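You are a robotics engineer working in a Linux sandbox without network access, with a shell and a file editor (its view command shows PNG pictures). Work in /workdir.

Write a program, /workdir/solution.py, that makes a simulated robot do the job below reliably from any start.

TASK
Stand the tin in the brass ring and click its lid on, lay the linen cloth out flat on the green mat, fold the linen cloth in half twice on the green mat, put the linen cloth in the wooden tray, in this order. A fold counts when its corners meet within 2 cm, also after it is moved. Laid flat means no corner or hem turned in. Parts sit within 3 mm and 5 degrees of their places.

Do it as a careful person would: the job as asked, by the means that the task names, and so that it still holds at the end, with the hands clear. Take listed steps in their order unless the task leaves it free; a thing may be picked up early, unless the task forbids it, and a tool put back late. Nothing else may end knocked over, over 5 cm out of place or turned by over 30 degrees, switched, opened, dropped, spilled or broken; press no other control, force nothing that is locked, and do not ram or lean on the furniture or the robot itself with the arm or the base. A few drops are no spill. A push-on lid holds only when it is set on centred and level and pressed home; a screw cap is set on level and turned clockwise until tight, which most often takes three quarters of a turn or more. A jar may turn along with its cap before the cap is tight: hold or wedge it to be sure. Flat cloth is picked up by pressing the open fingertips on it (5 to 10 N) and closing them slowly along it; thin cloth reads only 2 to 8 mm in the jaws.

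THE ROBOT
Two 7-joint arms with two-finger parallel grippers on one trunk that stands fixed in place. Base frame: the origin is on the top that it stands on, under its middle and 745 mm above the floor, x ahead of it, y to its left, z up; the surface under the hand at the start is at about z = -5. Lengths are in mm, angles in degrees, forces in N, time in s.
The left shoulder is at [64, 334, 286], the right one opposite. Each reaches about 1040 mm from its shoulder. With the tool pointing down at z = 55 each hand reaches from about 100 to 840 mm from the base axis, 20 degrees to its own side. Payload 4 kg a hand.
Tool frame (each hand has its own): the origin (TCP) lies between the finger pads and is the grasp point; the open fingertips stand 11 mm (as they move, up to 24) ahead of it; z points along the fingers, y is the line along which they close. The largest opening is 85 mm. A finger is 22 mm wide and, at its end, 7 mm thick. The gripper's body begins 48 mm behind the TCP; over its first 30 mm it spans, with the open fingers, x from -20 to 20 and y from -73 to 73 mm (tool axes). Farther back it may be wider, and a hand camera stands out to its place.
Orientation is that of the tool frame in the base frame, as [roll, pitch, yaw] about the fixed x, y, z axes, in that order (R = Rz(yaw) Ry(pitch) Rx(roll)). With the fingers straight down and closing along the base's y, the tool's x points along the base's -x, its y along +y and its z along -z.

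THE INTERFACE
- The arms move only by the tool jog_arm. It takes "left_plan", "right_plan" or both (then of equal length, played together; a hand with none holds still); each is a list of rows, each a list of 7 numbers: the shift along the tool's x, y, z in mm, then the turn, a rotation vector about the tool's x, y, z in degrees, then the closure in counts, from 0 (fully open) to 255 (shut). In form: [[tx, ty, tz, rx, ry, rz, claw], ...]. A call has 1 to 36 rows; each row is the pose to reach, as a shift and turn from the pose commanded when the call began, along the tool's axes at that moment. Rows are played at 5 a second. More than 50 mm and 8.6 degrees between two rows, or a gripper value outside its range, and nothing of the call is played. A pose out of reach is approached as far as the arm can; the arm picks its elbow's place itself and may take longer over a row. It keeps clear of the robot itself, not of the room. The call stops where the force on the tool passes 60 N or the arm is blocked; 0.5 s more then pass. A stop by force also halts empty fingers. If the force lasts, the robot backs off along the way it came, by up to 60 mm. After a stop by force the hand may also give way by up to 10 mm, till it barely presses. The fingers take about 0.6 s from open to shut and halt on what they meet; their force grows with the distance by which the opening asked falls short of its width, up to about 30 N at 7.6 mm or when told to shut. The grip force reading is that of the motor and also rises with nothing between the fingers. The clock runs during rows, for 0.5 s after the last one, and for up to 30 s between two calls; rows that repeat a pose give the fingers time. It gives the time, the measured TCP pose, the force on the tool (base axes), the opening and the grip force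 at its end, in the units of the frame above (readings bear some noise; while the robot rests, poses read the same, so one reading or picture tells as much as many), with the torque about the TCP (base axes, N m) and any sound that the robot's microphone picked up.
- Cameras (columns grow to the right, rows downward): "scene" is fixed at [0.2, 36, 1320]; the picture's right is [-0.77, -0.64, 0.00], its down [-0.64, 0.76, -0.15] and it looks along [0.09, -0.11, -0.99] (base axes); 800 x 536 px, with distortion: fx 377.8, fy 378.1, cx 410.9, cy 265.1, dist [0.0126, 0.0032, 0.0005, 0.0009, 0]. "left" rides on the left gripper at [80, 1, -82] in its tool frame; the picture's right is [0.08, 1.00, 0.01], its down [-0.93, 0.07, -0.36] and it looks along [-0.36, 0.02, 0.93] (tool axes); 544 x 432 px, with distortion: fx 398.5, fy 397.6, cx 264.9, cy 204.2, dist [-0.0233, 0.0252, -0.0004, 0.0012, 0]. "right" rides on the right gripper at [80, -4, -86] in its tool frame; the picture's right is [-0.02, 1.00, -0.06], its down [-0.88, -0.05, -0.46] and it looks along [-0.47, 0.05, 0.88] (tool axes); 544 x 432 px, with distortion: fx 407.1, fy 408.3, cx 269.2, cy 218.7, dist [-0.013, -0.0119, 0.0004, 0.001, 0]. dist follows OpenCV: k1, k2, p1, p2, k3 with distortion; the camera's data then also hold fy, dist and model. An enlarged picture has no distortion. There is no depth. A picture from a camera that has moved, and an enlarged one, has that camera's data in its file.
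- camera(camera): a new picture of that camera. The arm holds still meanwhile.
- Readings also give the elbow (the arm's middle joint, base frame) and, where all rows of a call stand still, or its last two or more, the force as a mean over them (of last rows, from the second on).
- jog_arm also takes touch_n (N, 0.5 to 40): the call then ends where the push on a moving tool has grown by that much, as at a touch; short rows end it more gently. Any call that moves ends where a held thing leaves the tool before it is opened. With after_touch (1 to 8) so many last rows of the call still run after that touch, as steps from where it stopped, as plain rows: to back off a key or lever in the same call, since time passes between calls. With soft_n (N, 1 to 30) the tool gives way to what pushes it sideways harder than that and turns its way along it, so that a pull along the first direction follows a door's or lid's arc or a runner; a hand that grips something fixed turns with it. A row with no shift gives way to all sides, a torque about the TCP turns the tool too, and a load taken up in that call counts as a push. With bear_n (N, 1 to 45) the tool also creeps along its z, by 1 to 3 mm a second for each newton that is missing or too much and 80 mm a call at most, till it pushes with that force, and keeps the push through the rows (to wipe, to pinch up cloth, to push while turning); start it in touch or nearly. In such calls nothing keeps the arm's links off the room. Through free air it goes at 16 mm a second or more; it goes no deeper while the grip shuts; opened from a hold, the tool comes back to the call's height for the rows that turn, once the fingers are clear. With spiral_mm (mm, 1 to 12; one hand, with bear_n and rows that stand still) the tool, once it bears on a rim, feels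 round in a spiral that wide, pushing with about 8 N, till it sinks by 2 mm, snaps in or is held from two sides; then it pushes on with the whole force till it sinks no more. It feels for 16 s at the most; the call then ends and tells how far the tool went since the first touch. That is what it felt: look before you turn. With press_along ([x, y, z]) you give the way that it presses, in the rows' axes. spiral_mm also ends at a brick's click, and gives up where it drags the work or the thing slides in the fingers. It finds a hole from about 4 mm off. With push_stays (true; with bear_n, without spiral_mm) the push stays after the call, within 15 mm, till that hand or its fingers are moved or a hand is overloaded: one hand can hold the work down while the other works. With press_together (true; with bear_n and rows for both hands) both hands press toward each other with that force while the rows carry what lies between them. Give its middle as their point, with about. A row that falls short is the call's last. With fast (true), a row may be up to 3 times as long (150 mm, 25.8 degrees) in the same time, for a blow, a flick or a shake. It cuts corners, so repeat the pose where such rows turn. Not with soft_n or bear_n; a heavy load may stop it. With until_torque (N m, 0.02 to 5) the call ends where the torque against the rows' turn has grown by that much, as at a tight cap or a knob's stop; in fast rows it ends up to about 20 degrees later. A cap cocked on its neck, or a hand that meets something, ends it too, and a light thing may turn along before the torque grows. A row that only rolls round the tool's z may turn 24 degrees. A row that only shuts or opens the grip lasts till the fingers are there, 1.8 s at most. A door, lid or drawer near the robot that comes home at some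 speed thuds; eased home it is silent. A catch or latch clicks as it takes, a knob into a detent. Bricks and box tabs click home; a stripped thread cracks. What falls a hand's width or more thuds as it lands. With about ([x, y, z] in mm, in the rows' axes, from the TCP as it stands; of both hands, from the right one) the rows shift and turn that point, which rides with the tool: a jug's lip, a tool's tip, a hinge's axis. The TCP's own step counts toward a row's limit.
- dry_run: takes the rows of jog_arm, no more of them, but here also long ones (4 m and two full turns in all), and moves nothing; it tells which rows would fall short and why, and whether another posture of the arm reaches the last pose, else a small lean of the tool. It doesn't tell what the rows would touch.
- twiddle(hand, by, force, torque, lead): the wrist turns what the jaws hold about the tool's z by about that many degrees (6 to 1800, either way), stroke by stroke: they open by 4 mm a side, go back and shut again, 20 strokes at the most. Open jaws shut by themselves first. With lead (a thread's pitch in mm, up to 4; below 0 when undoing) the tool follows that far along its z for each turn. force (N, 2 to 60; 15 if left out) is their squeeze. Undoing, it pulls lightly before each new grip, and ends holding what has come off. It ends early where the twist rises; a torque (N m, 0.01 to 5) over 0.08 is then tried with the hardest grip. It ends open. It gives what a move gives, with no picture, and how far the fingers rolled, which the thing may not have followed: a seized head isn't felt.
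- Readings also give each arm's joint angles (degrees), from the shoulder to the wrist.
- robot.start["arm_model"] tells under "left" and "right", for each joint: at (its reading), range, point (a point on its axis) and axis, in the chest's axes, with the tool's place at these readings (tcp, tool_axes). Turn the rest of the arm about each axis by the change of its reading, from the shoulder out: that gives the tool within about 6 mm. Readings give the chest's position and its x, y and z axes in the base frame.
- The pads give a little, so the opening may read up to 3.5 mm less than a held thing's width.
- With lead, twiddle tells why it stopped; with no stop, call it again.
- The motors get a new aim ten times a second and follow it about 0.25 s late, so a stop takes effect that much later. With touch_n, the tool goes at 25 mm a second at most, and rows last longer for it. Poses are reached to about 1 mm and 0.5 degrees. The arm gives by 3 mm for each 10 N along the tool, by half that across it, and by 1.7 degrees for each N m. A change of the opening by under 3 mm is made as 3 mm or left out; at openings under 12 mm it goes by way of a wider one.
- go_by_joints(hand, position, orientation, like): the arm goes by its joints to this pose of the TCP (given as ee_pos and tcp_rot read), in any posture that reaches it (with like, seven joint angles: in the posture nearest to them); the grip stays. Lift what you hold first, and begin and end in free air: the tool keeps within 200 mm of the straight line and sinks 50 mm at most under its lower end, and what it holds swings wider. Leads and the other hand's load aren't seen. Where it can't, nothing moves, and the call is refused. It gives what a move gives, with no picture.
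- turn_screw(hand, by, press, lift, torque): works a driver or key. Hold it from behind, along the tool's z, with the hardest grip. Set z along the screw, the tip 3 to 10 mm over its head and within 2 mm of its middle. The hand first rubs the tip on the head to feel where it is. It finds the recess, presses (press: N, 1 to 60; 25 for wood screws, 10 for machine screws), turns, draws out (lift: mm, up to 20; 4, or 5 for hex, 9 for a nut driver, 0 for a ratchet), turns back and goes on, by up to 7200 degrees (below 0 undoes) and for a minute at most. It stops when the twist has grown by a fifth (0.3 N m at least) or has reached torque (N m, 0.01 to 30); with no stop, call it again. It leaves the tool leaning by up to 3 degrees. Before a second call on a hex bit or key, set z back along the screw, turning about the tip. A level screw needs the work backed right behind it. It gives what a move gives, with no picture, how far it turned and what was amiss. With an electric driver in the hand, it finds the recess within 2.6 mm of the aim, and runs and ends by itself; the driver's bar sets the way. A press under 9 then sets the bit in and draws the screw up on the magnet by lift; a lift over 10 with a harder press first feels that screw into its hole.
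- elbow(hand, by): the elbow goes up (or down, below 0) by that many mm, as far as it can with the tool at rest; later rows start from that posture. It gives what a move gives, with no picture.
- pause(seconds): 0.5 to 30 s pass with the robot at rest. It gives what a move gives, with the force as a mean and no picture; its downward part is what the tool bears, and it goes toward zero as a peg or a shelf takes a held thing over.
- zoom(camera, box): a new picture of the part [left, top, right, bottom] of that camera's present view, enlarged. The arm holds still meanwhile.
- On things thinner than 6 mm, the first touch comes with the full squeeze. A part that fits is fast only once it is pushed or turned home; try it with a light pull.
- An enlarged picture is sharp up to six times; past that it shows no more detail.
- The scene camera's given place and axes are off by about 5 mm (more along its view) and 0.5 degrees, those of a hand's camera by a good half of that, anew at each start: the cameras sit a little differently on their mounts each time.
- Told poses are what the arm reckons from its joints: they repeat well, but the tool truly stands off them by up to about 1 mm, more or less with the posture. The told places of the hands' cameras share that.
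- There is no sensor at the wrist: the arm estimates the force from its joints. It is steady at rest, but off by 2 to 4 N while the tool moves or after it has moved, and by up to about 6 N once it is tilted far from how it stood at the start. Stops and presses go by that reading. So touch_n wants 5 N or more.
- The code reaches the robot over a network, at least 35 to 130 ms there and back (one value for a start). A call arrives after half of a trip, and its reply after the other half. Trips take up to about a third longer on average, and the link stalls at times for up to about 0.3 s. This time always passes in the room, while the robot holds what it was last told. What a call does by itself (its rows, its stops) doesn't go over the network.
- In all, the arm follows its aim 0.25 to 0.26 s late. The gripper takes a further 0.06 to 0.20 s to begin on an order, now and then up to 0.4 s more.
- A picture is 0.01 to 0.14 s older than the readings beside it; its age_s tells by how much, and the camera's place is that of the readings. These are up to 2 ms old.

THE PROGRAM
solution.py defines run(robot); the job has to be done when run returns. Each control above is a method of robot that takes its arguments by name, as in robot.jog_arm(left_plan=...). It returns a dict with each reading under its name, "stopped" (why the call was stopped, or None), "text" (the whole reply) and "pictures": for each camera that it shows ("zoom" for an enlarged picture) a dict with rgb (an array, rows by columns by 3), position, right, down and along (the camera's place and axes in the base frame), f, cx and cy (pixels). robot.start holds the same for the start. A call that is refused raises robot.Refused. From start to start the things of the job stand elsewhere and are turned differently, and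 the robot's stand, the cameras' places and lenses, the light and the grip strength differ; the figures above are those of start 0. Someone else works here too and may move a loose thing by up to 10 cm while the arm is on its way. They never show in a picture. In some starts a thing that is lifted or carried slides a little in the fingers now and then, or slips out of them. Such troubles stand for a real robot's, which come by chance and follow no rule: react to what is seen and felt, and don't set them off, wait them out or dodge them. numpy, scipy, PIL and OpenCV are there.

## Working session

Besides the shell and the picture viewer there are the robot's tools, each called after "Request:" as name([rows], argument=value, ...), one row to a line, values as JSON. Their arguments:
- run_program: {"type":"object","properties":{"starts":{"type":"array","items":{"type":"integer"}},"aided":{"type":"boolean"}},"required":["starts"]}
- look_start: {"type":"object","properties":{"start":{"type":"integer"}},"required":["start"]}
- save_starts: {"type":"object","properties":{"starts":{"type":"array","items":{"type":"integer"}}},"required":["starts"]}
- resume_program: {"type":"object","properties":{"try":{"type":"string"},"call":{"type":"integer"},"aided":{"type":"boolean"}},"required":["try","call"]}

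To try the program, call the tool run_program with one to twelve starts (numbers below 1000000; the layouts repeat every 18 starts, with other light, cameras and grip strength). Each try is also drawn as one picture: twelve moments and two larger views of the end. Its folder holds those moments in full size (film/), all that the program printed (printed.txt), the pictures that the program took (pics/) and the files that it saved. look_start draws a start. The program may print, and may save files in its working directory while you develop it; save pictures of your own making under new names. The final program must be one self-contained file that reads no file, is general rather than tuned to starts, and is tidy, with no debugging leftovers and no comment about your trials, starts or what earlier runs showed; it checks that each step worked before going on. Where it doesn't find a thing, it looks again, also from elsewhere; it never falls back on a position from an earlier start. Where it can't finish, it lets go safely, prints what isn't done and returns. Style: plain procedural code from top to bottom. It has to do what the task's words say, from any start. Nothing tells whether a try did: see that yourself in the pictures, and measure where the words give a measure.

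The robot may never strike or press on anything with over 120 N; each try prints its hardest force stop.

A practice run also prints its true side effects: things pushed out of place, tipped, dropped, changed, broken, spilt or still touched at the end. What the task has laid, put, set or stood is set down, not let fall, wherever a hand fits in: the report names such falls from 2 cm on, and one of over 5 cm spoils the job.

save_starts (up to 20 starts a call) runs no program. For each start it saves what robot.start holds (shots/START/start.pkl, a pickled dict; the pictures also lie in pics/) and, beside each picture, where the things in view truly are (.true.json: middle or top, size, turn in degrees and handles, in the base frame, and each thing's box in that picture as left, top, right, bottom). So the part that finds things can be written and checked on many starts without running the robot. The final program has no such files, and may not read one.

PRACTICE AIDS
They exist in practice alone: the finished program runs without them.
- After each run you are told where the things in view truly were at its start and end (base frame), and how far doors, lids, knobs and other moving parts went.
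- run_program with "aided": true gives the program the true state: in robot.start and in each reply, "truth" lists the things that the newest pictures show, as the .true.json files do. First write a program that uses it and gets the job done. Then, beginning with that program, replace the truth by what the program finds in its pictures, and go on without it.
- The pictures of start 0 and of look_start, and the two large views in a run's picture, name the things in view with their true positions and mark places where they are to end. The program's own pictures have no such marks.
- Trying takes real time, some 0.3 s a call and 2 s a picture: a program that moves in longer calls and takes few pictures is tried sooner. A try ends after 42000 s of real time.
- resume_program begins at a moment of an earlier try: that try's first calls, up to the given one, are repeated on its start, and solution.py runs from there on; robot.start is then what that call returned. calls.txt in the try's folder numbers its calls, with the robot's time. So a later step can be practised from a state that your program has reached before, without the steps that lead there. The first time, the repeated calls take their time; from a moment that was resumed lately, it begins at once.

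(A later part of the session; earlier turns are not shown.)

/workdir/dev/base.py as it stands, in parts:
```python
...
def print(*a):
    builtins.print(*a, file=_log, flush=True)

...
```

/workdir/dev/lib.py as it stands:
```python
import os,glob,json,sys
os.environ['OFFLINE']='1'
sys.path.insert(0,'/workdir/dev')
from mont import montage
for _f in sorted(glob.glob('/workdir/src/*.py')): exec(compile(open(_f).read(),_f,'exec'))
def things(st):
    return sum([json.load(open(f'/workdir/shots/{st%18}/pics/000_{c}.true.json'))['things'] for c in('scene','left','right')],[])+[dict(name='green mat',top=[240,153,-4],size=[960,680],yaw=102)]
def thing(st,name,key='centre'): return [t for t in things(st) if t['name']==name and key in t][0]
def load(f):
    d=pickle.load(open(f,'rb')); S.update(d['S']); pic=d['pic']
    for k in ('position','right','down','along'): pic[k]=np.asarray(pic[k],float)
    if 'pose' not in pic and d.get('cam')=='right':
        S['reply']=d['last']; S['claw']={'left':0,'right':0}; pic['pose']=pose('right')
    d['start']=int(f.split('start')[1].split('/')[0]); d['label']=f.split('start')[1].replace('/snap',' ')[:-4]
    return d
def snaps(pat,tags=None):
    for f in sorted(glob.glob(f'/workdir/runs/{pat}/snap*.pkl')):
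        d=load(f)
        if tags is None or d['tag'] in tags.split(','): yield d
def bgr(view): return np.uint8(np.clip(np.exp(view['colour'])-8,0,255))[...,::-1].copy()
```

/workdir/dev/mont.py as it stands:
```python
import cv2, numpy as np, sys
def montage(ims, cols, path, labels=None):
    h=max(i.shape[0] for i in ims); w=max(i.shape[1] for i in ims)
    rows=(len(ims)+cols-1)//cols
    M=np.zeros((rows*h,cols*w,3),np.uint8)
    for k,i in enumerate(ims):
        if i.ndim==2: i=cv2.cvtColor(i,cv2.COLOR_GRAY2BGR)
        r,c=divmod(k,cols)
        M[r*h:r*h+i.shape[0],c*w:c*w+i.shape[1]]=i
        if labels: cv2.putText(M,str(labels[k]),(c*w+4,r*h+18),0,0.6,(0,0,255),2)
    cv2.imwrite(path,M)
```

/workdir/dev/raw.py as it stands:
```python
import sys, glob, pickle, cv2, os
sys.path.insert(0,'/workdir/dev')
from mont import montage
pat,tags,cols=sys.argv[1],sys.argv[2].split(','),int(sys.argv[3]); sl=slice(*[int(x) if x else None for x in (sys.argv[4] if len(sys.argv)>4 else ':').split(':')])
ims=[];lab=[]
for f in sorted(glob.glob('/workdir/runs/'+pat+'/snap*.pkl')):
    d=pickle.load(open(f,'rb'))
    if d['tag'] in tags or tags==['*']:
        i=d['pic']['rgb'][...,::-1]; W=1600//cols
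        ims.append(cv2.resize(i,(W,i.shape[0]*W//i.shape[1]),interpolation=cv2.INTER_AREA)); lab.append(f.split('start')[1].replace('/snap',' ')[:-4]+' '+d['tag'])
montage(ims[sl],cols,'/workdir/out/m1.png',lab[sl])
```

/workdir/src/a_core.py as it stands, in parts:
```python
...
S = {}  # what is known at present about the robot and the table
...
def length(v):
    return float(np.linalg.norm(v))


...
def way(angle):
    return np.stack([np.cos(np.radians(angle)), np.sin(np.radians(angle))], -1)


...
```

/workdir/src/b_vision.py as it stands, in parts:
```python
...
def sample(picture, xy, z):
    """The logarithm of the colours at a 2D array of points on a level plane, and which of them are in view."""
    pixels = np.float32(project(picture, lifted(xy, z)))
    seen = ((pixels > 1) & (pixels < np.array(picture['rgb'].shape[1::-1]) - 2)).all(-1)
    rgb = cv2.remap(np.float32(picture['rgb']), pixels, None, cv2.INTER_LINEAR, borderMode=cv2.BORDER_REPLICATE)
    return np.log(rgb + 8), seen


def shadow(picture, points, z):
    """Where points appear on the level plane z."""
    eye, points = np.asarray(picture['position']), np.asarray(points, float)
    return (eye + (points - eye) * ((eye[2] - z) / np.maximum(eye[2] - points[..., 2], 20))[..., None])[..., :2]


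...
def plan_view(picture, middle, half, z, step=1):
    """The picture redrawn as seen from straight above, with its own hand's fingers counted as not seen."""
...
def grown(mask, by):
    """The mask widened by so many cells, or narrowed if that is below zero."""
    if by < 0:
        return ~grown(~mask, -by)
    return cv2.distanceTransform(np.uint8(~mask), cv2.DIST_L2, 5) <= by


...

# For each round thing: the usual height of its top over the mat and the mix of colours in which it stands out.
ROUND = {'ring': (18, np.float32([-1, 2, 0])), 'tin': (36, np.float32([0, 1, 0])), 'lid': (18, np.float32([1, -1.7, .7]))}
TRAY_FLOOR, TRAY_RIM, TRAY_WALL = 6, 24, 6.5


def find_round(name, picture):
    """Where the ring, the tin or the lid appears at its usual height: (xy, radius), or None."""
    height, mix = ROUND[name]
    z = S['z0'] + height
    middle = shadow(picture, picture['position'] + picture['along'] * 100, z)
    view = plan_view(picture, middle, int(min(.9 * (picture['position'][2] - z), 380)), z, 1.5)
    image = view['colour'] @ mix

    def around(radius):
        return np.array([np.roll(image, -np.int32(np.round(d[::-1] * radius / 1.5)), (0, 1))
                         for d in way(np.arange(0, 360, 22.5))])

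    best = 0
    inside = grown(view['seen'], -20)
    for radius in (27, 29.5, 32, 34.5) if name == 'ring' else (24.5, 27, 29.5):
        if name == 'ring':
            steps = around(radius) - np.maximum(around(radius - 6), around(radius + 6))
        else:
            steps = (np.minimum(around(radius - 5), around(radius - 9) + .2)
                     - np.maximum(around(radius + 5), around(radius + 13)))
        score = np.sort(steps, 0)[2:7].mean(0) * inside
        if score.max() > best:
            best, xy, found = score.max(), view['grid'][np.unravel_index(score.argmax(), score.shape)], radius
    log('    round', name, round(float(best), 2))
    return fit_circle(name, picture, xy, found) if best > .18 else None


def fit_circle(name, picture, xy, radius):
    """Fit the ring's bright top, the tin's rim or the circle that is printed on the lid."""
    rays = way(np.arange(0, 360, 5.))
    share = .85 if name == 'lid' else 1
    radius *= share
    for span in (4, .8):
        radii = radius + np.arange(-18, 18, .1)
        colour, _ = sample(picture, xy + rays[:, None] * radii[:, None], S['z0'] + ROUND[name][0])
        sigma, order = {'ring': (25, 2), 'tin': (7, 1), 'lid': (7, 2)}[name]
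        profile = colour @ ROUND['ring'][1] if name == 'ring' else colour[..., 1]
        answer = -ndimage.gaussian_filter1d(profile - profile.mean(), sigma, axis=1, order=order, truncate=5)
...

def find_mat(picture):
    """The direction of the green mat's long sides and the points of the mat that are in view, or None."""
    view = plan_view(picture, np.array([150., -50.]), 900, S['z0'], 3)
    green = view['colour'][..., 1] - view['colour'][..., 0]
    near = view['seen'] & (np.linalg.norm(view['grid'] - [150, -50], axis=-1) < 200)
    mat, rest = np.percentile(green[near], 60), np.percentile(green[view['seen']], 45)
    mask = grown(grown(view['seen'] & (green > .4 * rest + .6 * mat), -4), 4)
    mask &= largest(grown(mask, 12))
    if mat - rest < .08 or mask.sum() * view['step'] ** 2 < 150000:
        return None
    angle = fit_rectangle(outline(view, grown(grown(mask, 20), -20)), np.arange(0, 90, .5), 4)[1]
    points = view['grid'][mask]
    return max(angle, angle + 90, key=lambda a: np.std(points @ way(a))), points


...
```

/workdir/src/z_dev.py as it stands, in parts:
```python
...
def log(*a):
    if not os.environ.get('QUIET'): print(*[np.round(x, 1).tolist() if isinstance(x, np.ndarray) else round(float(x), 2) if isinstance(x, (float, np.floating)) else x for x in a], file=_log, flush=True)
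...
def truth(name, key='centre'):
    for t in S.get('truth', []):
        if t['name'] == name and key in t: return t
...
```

View /workdir/out/m1.png

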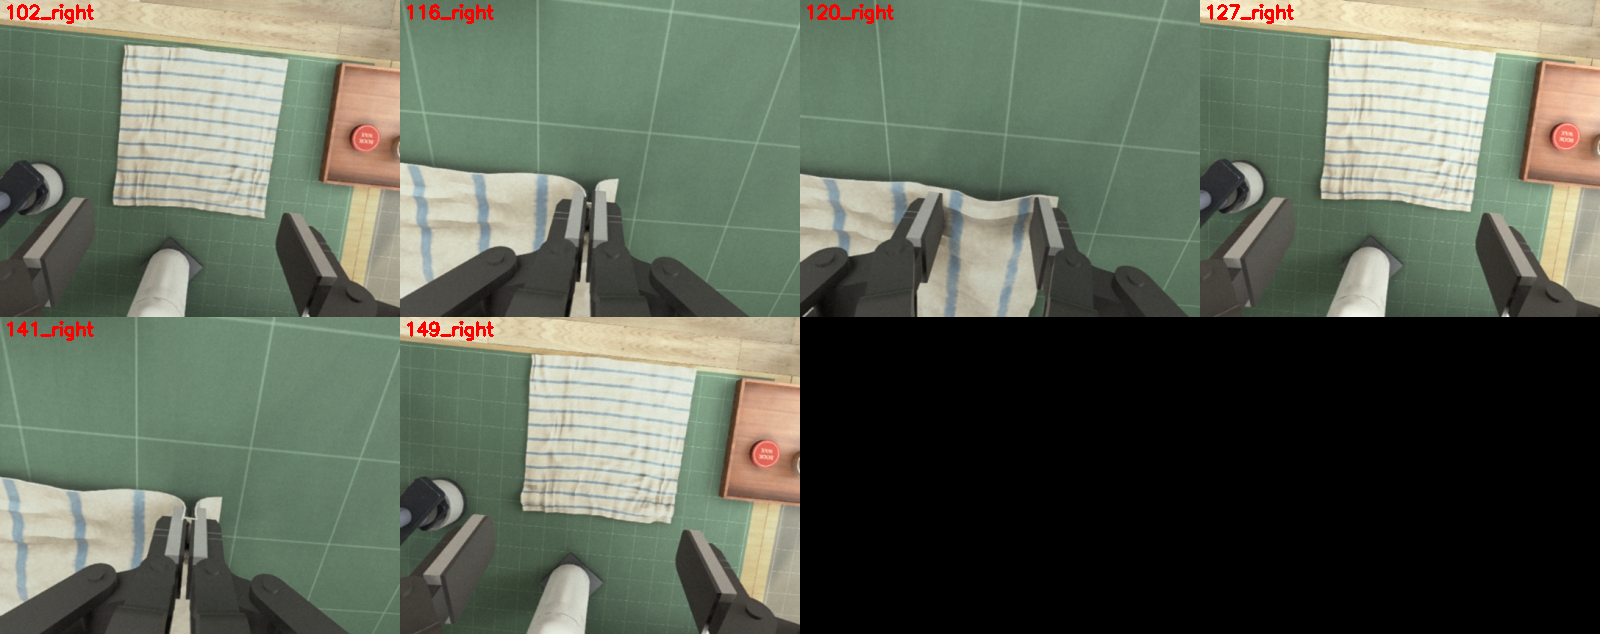

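```bash
cd /workdir; for s in 0 4 7 3 17; do echo == $s; grep -E "^  at|TRUE (wax|tin)|^take|^touched|^seated|^pressed|^gripped|^moved|heard" runs/023_start$s/log.txt | cut -c1-125 | sed "s/'size'.*//" | head -26; done
```

```text
== 0
  at ring [741.3, -370.1] 30.2
    TRUE wax tin {'centre': [653.0, -318.0, 16.0], 
    TRUE tin lid {'centre': [590.0, -261.0, 7.0], 
  at tin [652.7, -319.2] 26.0
    TRUE wax tin {'centre': [653.0, -318.0, 16.0], 
    TRUE tin lid {'centre': [590.0, -261.0, 7.0], 
take tin 68.0 144.5 144.5 0
gripped 5.6 r t 90.7 rt 70 call 45 [653.1, -319.8, 35.9, 144.7, -0.2, 0.4, 135.0] F [0.3, -1.3, 0.3] w 53.2 28.5 J [1, 54, 1,
touched 0.0 r t 96.4 rt 75 call 47 [741.6, -370.5, 35.9, 144.3, -0.3, -0.0, 135.0] F [0.3, -0.2, 0.9] w 53.2 28.2 J [-3, 67, 
  at tin [739.6, -372.6] 28.0
    TRUE wax tin {'centre': [741.0, -370.0, 16.0], 
    TRUE tin lid {'centre': [590.0, -261.0, 7.0], 
  at lid [590.2, -261.5] 28.15
    TRUE wax tin {'centre': [741.0, -370.0, 16.0], 
    TRUE tin lid {'centre': [590.0, -261.0, 7.0], 
take lid 72.29 144.5 144.5 0
gripped 7.2 r t 127.7 rt 99 call 64 [589.4, -262.0, 20.7, 144.3, 0.0, 0.0, 122.1] F [0.8, -0.8, 0.5] w 54.9 28.2 J [8, 49, 1,
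touched 6.6 r t 133.6 rt 107 call 66 [740.5, -372.2, 50.3, 144.8, 0.1, -0.1, 122.1] F [0.7, -1.1, 0.6] w 54.9 28.7 J [-3, 66,
seated -2.6 r t 142.4 rt 119 call 67 [737.3, -369.5, 41.1, 145.0, -0.2, 0.0, 122.1] F [1.4, 0.7, 0.7] w 54.9 29.5 J [-3, 66, 
  at lid [737.3, -369.4] 31.47
    TRUE wax tin {'centre': [738.0, -369.0, 16.0], 
    TRUE tin lid {'centre': [738.0, -370.0, 29.0], 
take lid 72.29 144.5 144.5 0
moved (array([ 724.57322386, -360.82051666]), np.float64(34.088235294117645))
  at lid [737.4, -369.4] 31.47
    TRUE wax tin {'centre': [738.0, -369.0, 16.0], 
== 4
  at ring [697.1, -547.2] 32.4
    TRUE wax tin {'centre': [623.0, -469.0, 16.0], 
    TRUE tin lid {'centre': [576.0, -392.0, 6.0], 
  at tin [621.8, -469.3] 27.9
    TRUE wax tin {'centre': [623.0, -469.0, 16.0], 
    TRUE tin lid {'centre': [576.0, -392.0, 6.0], 
take tin 71.8 128.5 128.5 0
gripped 6.4 r t 90.7 rt 71 call 44 [621.6, -468.9, 34.6, 128.5, -0.3, 0.0, 123.6] F [1.3, 0.9, 0.2] w 57.3 39.7 J [-13, 53, 1
touched 0.5 r t 96.3 rt 76 call 46 [697.0, -547.5, 34.7, 128.6, 0.1, -0.0, 123.6] F [1.4, -0.1, 1.1] w 57.3 40.3 J [-18, 65, 
  at tin [694.6, -549.7] 29.8
    TRUE wax tin {'centre': [697.0, -548.0, 16.0], 
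    TRUE tin lid {'centre': [576.0, -392.0, 6.0], 
== 7
  at ring [636.4, -424.3] 30.1
    TRUE wax tin {'centre': [560.0, -363.0, 19.0], 
    TRUE tin lid {'centre': [508.0, -296.0, 10.0], 
  at tin [557.3, -359.6] 25.9
    TRUE wax tin {'centre': [560.0, -363.0, 19.0], 
    TRUE tin lid {'centre': [508.0, -296.0, 10.0], 
take tin 67.8 135.0 135.0 0
gripped 5.6 r t 154.2 rt 117 call 64 [557.7, -359.9, 39.1, 135.4, 0.1, 0.1, 135.6] F [0.0, -0.6, -1.9] w 53.5 26.5 J [-3, 44,
== 3
  at ring [764.7, -231.8] 30.3
    TRUE wax tin {'centre': [672.0, -189.0, 17.0], 
    TRUE tin lid {'centre': [604.0, -136.0, 8.0], 
  at tin [670.8, -187.2] 26.2
    TRUE wax tin {'centre': [672.0, -189.0, 17.0], 
    TRUE tin lid {'centre': [604.0, -136.0, 8.0], 
take tin 68.4 149.5 149.5 -4
gripped 6.3 r t 91.2 rt 73 call 40 [670.1, -186.7, 37.9, 149.2, 3.3, -2.3, 133.8] F [1.8, -0.6, 0.6] w 54.0 19.2 J [16, 56, 2
touched 0.4 r t 96.7 rt 78 call 42 [763.3, -230.9, 38.1, 149.7, 3.3, -2.1, 133.8] F [1.0, -1.1, 0.9] w 54.0 19.2 J [10, 69, 2
  at tin [763.9, -231.5] 26.2
    TRUE wax tin {'centre': [765.0, -233.0, 17.0], 
    TRUE tin lid {'centre': [604.0, -136.0, 8.0], 
  at lid [603.6, -134.3] 28.26
    TRUE wax tin {'centre': [765.0, -233.0, 17.0], 
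    TRUE tin lid {'centre': [604.0, -136.0, 8.0], 
take lid 72.53 149.5 149.5 -4
gripped 5.9 r t 125.5 rt 101 call 57 [601.9, -134.3, 23.6, 149.8, 3.5, -2.3, 121.4] F [2.1, -1.5, 1.1] w 55.6 20.8 J [23, 52,
touched 0.3 r t 131.9 rt 108 call 59 [762.7, -231.4, 45.9, 149.4, 3.5, -2.0, 121.4] F [1.0, -0.2, 1.5] w 55.6 21.1 J [9, 68, 
  at lid [764.6, -232.6] 31.59
    TRUE wax tin {'centre': [765.0, -234.0, 17.0], 
    TRUE tin lid {'centre': [765.0, -234.0, 30.0], 
pressed 0.2 r t 155.7 rt 126 call 69 [764.3, -231.5, 60.0, 149.6, 3.6, -1.8, 255.0] F [-4.6, -0.7, 14.8] w 0.0 11.6 J [9, 68,
   ! 157.9 {'heard': 'snap'}
pressed -0.9 r t 157.9 rt 129 call 70 [764.5, -231.4, 58.9, 149.1, 3.9, -1.9, 255.0] F [-10.8, -1.9, 29.2] w 0.0 10.7 J [10, 
== 17
  at ring [551.8, -443.6] 28.5
    TRUE wax tin {'centre': [530.0, -347.0, 16.0], 
    TRUE tin lid {'centre': [529.0, -266.0, 8.0], 
  at tin [529.9, -348.0] 24.6
    TRUE wax tin {'centre': [530.0, -347.0, 16.0], 
    TRUE tin lid {'centre': [529.0, -266.0, 8.0], 
take tin 65.2 97.5 97.5 0
gripped 5.9 r t 88.7 rt 72 call 40 [529.2, -346.9, 38.3, 97.2, 0.2, -0.4, 143.4] F [-0.2, 0.2, 1.6] w 51.3 39.0 J [0, 42, 3, 
touched 0.8 r t 93.9 rt 77 call 42 [552.5, -444.0, 38.5, 97.7, -0.0, 0.1, 143.4] F [0.3, 1.3, 0.7] w 51.3 38.8 J [-12, 45, 2,
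  at tin [552.1, -443.8] 28.6
    TRUE wax tin {'centre': [552.0, -444.0, 16.0], 
    TRUE tin lid {'centre': [529.0, -266.0, 8.0], 
  at lid [528.6, -265.9] 26.5
    TRUE wax tin {'centre': [552.0, -444.0, 16.0], 
    TRUE tin lid {'centre': [529.0, -266.0, 8.0], 
take lid 69.0 97.5 97.5 0
gripped 5.7 r t 124.3 rt 101 call 57 [528.4, -265.8, 23.2, 97.8, 0.2, -0.3, 132.0] F [-0.4, 0.2, 1.0] w 52.8 40.9 J [8, 44, 0
touched -0.2 r t 130.4 rt 108 call 59 [552.9, -444.0, 44.2, 97.8, 0.1, 0.3, 132.0] F [-0.5, 0.6, 0.8] w 52.8 40.9 J [-14, 44,
  at lid [552.3, -443.9] 29.32
    TRUE wax tin {'centre': [553.0, -444.0, 16.0], 
    TRUE tin lid {'centre': [553.0, -444.0, 29.0], 
pressed -0.3 r t 156.3 rt 128 call 69 [553.4, -444.0, 57.5, 97.6, -0.1, -0.1, 255.0] F [-4.8, 1.0, 15.9] w 0.0 31.3 J [-12, 4
   ! 158.4 {'heard': 'snap'}
pressed -1.7 r t 158.4 rt 131 call 70 [553.2, -444.2, 56.1, 97.6, -0.1, -0.1, 255.0] F [-9.1, 1.8, 28.7] w 0.0 30.7 J [-12, 4
```

```bash
cd /workdir; grep -v "^  snap" runs/023_start7/log.txt | cut -c1-260 | head -75 | awk '/round/{printf "%s ",$2"="$3; next}{print}'; grep -h "^calibration" runs/023*/log.txt | cut -c1-110; python3 dev/raw.py '023_start7' '*' 6 0:6
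```

```text
mat 132.5 335.19 -522.92 -1.7
ring=0.66 ring=0.59 lid=0.46 ring=0.62 lid=0.21 ring=0.52 lid=0.02 ring=0.63 lid=0.48 ring=0.6 lid=0.49 calibration 9 [-1.24, 2.53, -1.17, -0.2, 0.07, -0.21] [638.9, -428.2, 17.3, 505.9, -295.9, 15.0] [0.3, -0.1, 0.1, -0.0, 0.4, -0.2, -3.8, 0.3, 0.3, -0.0, 0.9, -0.1, -1.2, 0.1, 0.1, 0.0, -0.1, -0.0]
ring=0.69 ring=0.59 lid=0.46 ring=0.61 lid=0.22 ring=0.53 lid=0.02 ring=0.65 lid=0.47 ring=0.58 lid=0.49 calibration 9 [-0.46, 2.37, -1.27, -0.26, -0.07, -0.19] [638.8, -428.2, 17.4, 505.7, -295.6, 14.7] [0.4, -0.0, 0.1, 0.0, 0.4, -0.1, -5.1, 0.1, 0.3, -0.0, 1.0, 0.0, -1.1, 0.1, 0.0, 0.1, -0.1, -0.1]
ring=0.69 ring=0.6 lid=0.47 ring=0.6 lid=0.22 ring=0.51 lid=0.02 ring=0.69 lid=0.48 ring=0.62 lid=0.48 calibration 9 [0.21, 2.69, -1.56, -0.24, -0.12, -0.15] [639.0, -428.6, 16.6, 505.6, -296.1, 15.4] [0.4, -0.1, 0.1, 0.2, 0.6, 0.2, -4.6, -0.4, 0.2, 0.2, 1.0, 0.1, -1.6, -0.1, 0.0, 0.1, -0.0, -0.2]
ring=0.63     tray [575.0, -334.0] 135.0 [297.0, 227.0] 0.7 42
bay [547.9, -306.6] 135.0 [207.5, 214.0] {'name': 'wooden tray', 'top': [551.0, -311.0, 4.0], 'size': [208.0, 214.0], 'yaw': 135.0}
mat 131.75 337.84 -564.38 -1.7
tin=0.53 ring=0.51   at ring [636.4, -424.3] 30.1
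    TRUE wax tin {'centre': [560.0, -363.0, 19.0], 'size': [54.0, 54.0, 30.0], 'yaw': 135.0, 'tilt': 0, 'foot_top_z': [4.0, 34.0]}
    TRUE tin lid {'centre': [508.0, -296.0, 10.0], 'size': [55.0, 55.0, 12.0], 'yaw': 135.0, 'tilt': 0, 'foot_top_z': [4.0, 16.0]}
lid=0.49 tin=0.52   at tin [557.3, -359.6] 25.9
    TRUE wax tin {'centre': [560.0, -363.0, 19.0], 'size': [54.0, 54.0, 30.0], 'yaw': 135.0, 'tilt': 0, 'foot_top_z': [4.0, 34.0]}
    TRUE tin lid {'centre': [508.0, -296.0, 10.0], 'size': [55.0, 55.0, 12.0], 'yaw': 135.0, 'tilt': 0, 'foot_top_z': [4.0, 16.0]}
take tin 67.8 135.0 135.0 0
tin=0.49 gripped 5.6 r t 154.2 rt 117 call 64 [557.7, -359.9, 39.1, 135.4, 0.1, 0.1, 135.6] F [0.0, -0.6, -1.9] w 53.5 26.5 J [-3, 44, 2, 95, -2, 40, -39]
   ! 156.8 {'stopped': 'stopped in row 11 (right hand): the held thing left the tool; the commanded pose is now the measured one'}
over r t 156.8 rt 120 call 65 [636.5, -424.4, 56.1, 134.9, -0.3, 0.3, 135.6] F [-1.1, 0.2, 2.3] w 39.9 0.2 J [-8, 52, 2, 74, -2, 55, -34]
ring=0.0 ring=0.0 ring=0.0 ring=0.0 ring=0.0 ring=0.01 ring=0.0 ring=0.0 CRASH Traceback (most recent call last):
  File "solution.py", line 1272, in run
    try: _run(robot)
         ~~~~^^^^^^^
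  File "solution.py", line 1214, in run
    stand_tin_in_ring()
    ~~~~~~~~~~~~~~~~~^^
  File "solution.py", line 684, in stand_tin_in_ring
    S['ring'] = locate('ring', S['ring'])[0]
                ~~~~~~^^^^^^^^^^^^^^^^^^^
  File "solution.py", line 546, in locate
calibration 7 [-0.79, 1.42, 1.48, -0.01, -0.0, -0.08] [741.1, -370.4, 13.3, 589.9, -261.0, 12.9] [-0.2, 0.0, 0
calibration 8 [4.8, -1.26, -4.55, 0.05, -0.07, -0.07] [546.6, -525.9, 18.1, 426.2, -369.5, 11.9] [0.4, -0.1, 0
calibration 8 [-0.91, 2.5, 1.59, -0.26, -0.14, -0.21] [702.8, -657.6, 7.7, 595.0, -501.0, 10.3] [-0.1, -0.1, 0
calibration 9 [3.55, 2.89, -7.85, -0.11, 0.25, 0.06] [551.8, -442.9, 13.0, 529.3, -265.5, 12.1] [-0.1, -0.1, 0
calibration 9 [0.15, -1.39, 1.64, -0.17, -0.4, -0.07] [678.9, -433.2, 10.5, 562.7, -271.9, 12.9] [0.1, 0.1, -0
calibration 9 [1.11, -3.84, -0.76, 0.01, -0.34, 0.04] [764.9, -231.7, 13.0, 602.9, -134.7, 14.0] [0.3, 0.2, 0.
calibration 8 [-1.59, -2.08, -1.51, -0.03, -0.08, -0.05] [697.2, -547.6, 12.6, 573.2, -390.5, 10.2] [0.1, -0.0
calibration 9 [-0.38, -1.12, -3.4, 0.11, -0.14, -0.01] [657.5, -550.5, 9.4, 543.0, -418.5, 10.7] [0.0, -0.1, -
calibration 9 [-1.24, 2.53, -1.17, -0.2, 0.07, -0.21] [638.9, -428.2, 17.3, 505.9, -295.9, 15.0] [0.3, -0.1, 0
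calibration 9 [-0.46, 2.37, -1.27, -0.26, -0.07, -0.19] [638.8, -428.2, 17.4, 505.7, -295.6, 14.7] [0.4, -0.0,
calibration 9 [0.21, 2.69, -1.56, -0.24, -0.12, -0.15] [639.0, -428.6, 16.6, 505.6, -296.1, 15.4] [0.4, -0.1, 
calibration 9 [1.81, -2.82, -2.12, -0.06, -0.17, -0.04] [626.7, -551.3, 15.9, 521.2, -396.4, 17.0] [-0.1, 0.0,
```

View /workdir/out/m1.png

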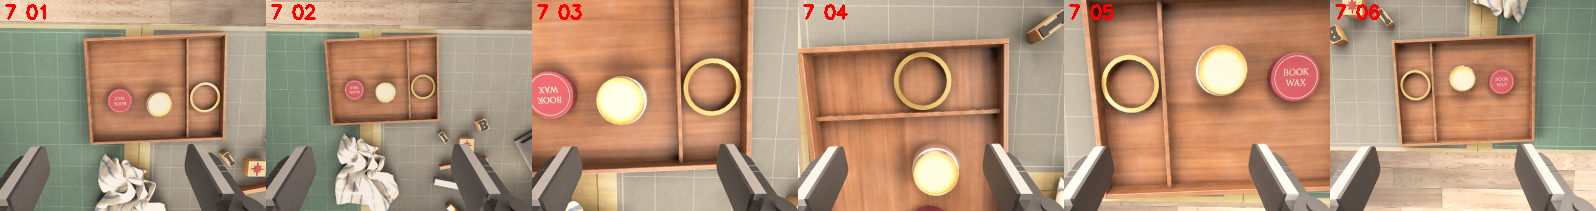

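```bash
cd /workdir; python3 dev/raw.py '023_start7' '*' 4 -10:-6; python3 - <<'E'
import pickle,glob
for f in sorted(glob.glob('/workdir/runs/023_start7/snap*.pkl'))[-9:-6]:
    d=pickle.load(open(f,'rb')); print([{k:v for k,v in t.items() if k not in('box','corners')} for t in d['S']['truth'] if t['name']=='wax tin'])
E
tail -5 runs/023_start7/printed.txt; sed -n 60,70p runs/023_start7/calls.txt | cut -c1-200
```

```text
[{'name': 'wax tin', 'centre': [560.0, -363.0, 19.0], 'size': [54.0, 54.0, 30.0], 'yaw': 135.0, 'tilt': 0, 'foot_top_z': [4.0, 34.0]}]
[{'name': 'wax tin', 'centre': [638.0, -427.0, 19.0], 'size': [54.0, 54.0, 30.0], 'yaw': 122.0, 'tilt': 0, 'foot_top_z': [4.0, 34.0]}]
[{'name': 'wax tin', 'centre': [638.0, -427.0, 19.0], 'size': [54.0, 54.0, 30.0], 'yaw': 122.0, 'tilt': 0, 'foot_top_z': [4.0, 34.0]}]
60 147.0 s jog_arm
61 147.0 s camera
62 149.4 s jog_arm
63 151.3 s jog_arm
64 154.2 s jog_arm
65 156.8 s jog_arm
66 158.4 s jog_arm
67 159.5 s jog_arm
68 166.0 s go_by_joints
69 167.0 s jog_arm
70 167.0 s camera
```

View /workdir/out/m1.png

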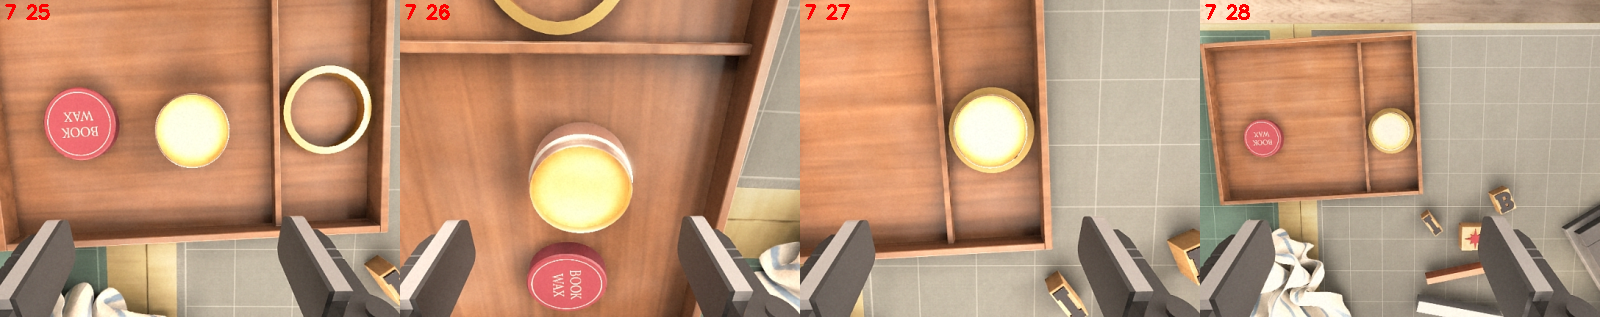

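```bash
cd /workdir; python3 - <<'E'
import re
p='src/b_vision.py'; s=open(p).read()
a=s.index("# For each round thing"); b=s.index("def find_mat(picture)")
s=s[:a]+'''TRAY_FLOOR, TRAY_RIM, TRAY_WALL = 6, 24, 6.5

# For each round thing: the usual height of its top over the mat and the mix of colours in which it stands out.
ROUND = {'ring': (18, [-1, 2, 0]), 'tin': (36, [0, 1, 0]), 'lid': (18, [1, -1.7, .7]), 'lid on the tin': (40, [1, -1.7, .7])}


def find_round(name, picture):
    """Where a round thing appears at its usual height: (xy, radius), or None."""
    height, mix = ROUND[name]
    z = S['z0'] + height
    middle = shadow(picture, picture['position'] + picture['along'] * 100, z)
    view = plan_view(picture, middle, int(min(.9 * (picture['position'][2] - z), 380)), z, 1.5)
    image = view['colour'] @ np.float32(mix)

    def around(radius):
        return np.array([np.roll(image, -np.int32(np.round(d[::-1] * radius / 1.5)), (0, 1))
                         for d in way(np.arange(0, 360, 22.5))])

    best = 0
    inside = grown(view['seen'], -20)
    for radius in (27, 29.5, 32, 34.5) if name == 'ring' else (24.5, 27, 29.5):
        if name == 'ring':
            steps = around(radius) - np.maximum(around(radius - 6), around(radius + 6))
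        else:
            steps = (np.minimum(around(radius - 5), around(radius - 9) + .2)
                     - np.maximum(around(radius + 5), around(radius + 13)))
        score = np.sort(steps, 0)[2:7].mean(0) * inside
        if score.max() > best:
            best, xy, found = score.max(), view['grid'][np.unravel_index(score.argmax(), score.shape)], radius
    log('    round', name, round(float(best), 2))
    return fit_circle(name, picture, xy, found) if best > .18 else None


def fit_circle(name, picture, xy, radius):
    """Fit the ring's bright top, the tin's rim or the circle that is printed on the lid.

    Once the tin's size is known it is kept, so that the ring round it cannot mislead the fit.
    """
    rays = way(np.arange(0, 360, 5.))
    share, sigma, order = {'ring': (1, 25, 2), 'tin': (1, 7, 1)}.get(name, (.85, 7, 2))
    known = name == 'tin' and 'tin radius' in S
    radius = S['tin radius'] if known else radius * share
    for span in (4, .8):
        radii = radius + np.arange(-18, 18, .1)
        colour, _ = sample(picture, xy + rays[:, None] * radii[:, None], S['z0'] + ROUND[name][0])
        profile = colour @ ROUND['ring'][1] if name == 'ring' else colour[..., 1]
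        answer = -ndimage.gaussian_filter1d(profile - profile.mean(), sigma, axis=1, order=order, truncate=5)
        answer = np.sqrt(np.maximum(answer, 0))
        ticks = np.linspace(-span, span, 17)
        trials = np.stack(np.meshgrid(ticks, ticks, ticks * (.1 if known else 1)), -1).reshape(-1, 3)
        columns = np.int32(180.5 + 10 * (trials[:, :2] @ rays.T + trials[:, 2:]))
        best = trials[answer[np.arange(len(rays)), columns].sum(1).argmax()]
        xy, radius = xy + best[:2], radius + best[2]
    return xy, radius / share


'''+s[b:]
open(p,'w').write(s)
E
cat > dev/t8.py <<'E'
import os; os.environ['QUIET']='1'
from lib import *
for r in sorted(glob.glob('/workdir/runs/023*')):
    rad=None; out=[]
    for f in sorted(glob.glob(r+'/snap*.pkl')):
        S.pop('tin radius',None); d=load(f); pic=d['pic']
        if d['tag']: break
        T,L=truth('wax tin'),truth('tin lid')
        if not T or 'ring' not in d['S']: continue
        h=pic['position'][2]-S['z0']; inring=length(S['ring']-T['centre'][:2])<8
        if rad: S['tin radius']=rad
        if L and L['centre'][2]>20:
            g=find_round('lid on the tin',pic); out.append(('L',int(h),g and ((g[0]-L['centre'][:2]).round(1).tolist(),round(float(g[1]),1))))
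        elif abs(h-230)<12 and length(pic['position'][:2]-T['centre'][:2])<70:
            g=find_round('tin',pic)
            if not inring and g: rad=g[1]
            out.append(('R' if inring else 'T',g and ((g[0]-T['centre'][:2]).round(1).tolist(),round(float(g[1]),1))))
    print(r[-8:],*out)
E
cd dev; python3 t8.py | tr -d "'"
```

```text
3_start0 (T, ([-0.3, -1.2], 26.0)) (R, ([-4.0, 1.5], 26.2)) (L, 227, ([-0.4, 0.3], 28.1)) (L, 155, ([-0.9, 1.0], 28.6)) (L, 228, ([-0.3, 0.2], 28.1)) (L, 155, ([-1.1, 0.6], 28.4)) (L, 227, ([-0.4, 0.2], 28.1)) (L, 155, ([-0.9, 0.6], 28.4)) (L, 228, ([-0.4, 0.2], 28.1)) (L, 156, ([-1.0, 0.7], 28.4)) (L, 227, ([-0.3, 0.0], 28.1)) (L, 157, ([-1.1, 0.7], 28.4)) (L, 227, ([-0.4, 0.1], 28.1))
_start10 (T, ([-0.6, -0.0], 27.3)) (R, ([3.3, -1.6], 27.8)) (L, 236, ([-0.7, 0.4], 29.7)) (L, 425, ([-0.4, -0.9], 29.1))
_start16 (T, ([-0.5, -1.4], 26.2)) (R, ([2.7, -2.9], 26.7)) (L, 228, ([0.1, 0.1], 28.5)) (L, 418, ([-0.8, -1.0], 28.1))
_start17 (T, ([-0.1, -1.0], 24.6)) (R, ([-0.1, -0.8], 24.5)) (L, 238, ([-0.7, -0.1], 26.4)) (L, 428, ([-1.0, 0.2], 26.3))
3_start2 (T, ([-0.3, -0.4], 27.8)) (R, ([1.9, -3.1], 28.3)) (L, 228, ([-0.0, 0.1], 30.3)) (L, 151, ([-1.5, 1.3], 30.7)) (L, 228, ([-0.2, -0.1], 30.3)) (L, 152, ([-1.6, 1.5], 30.8)) (L, 228, ([-0.2, -0.1], 30.3)) (L, 152, ([-1.7, 1.5], 30.9)) (L, 228, ([-0.5, -0.1], 30.3)) (L, 151, ([-1.7, 1.6], 30.8)) (L, 228, ([-0.0, -0.3], 30.3)) (L, 150, ([-1.9, 1.5], 30.8)) (L, 228, ([-0.1, 0.1], 30.3))
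3_start3 (T, ([-1.2, 1.8], 26.2)) (R, ([-1.1, 1.5], 26.2)) (L, 231, ([-0.8, 1.8], 28.3)) (L, 421, ([0.0, 2.3], 27.9))
3_start4 (T, ([-1.2, -0.3], 27.9)) (R, ([-1.2, -3.4], 28.4)) (R, ([-1.2, -3.4], 28.4))
3_start5 (T, ([-0.3, -0.8], 23.8)) (R, ([-0.3, -1.1], 23.8))
3_start7 (T, ([-2.7, 3.4], 25.9)) (R, ([-4.5, 1.5], 26.3))
3_start9 (T, ([0.4, -0.2], 25.8)) (R, ([-0.1, -3.2], 26.3)) (L, 233, ([-0.1, -0.9], 27.8)) (L, 422, ([-0.2, -0.1], 27.7))
```

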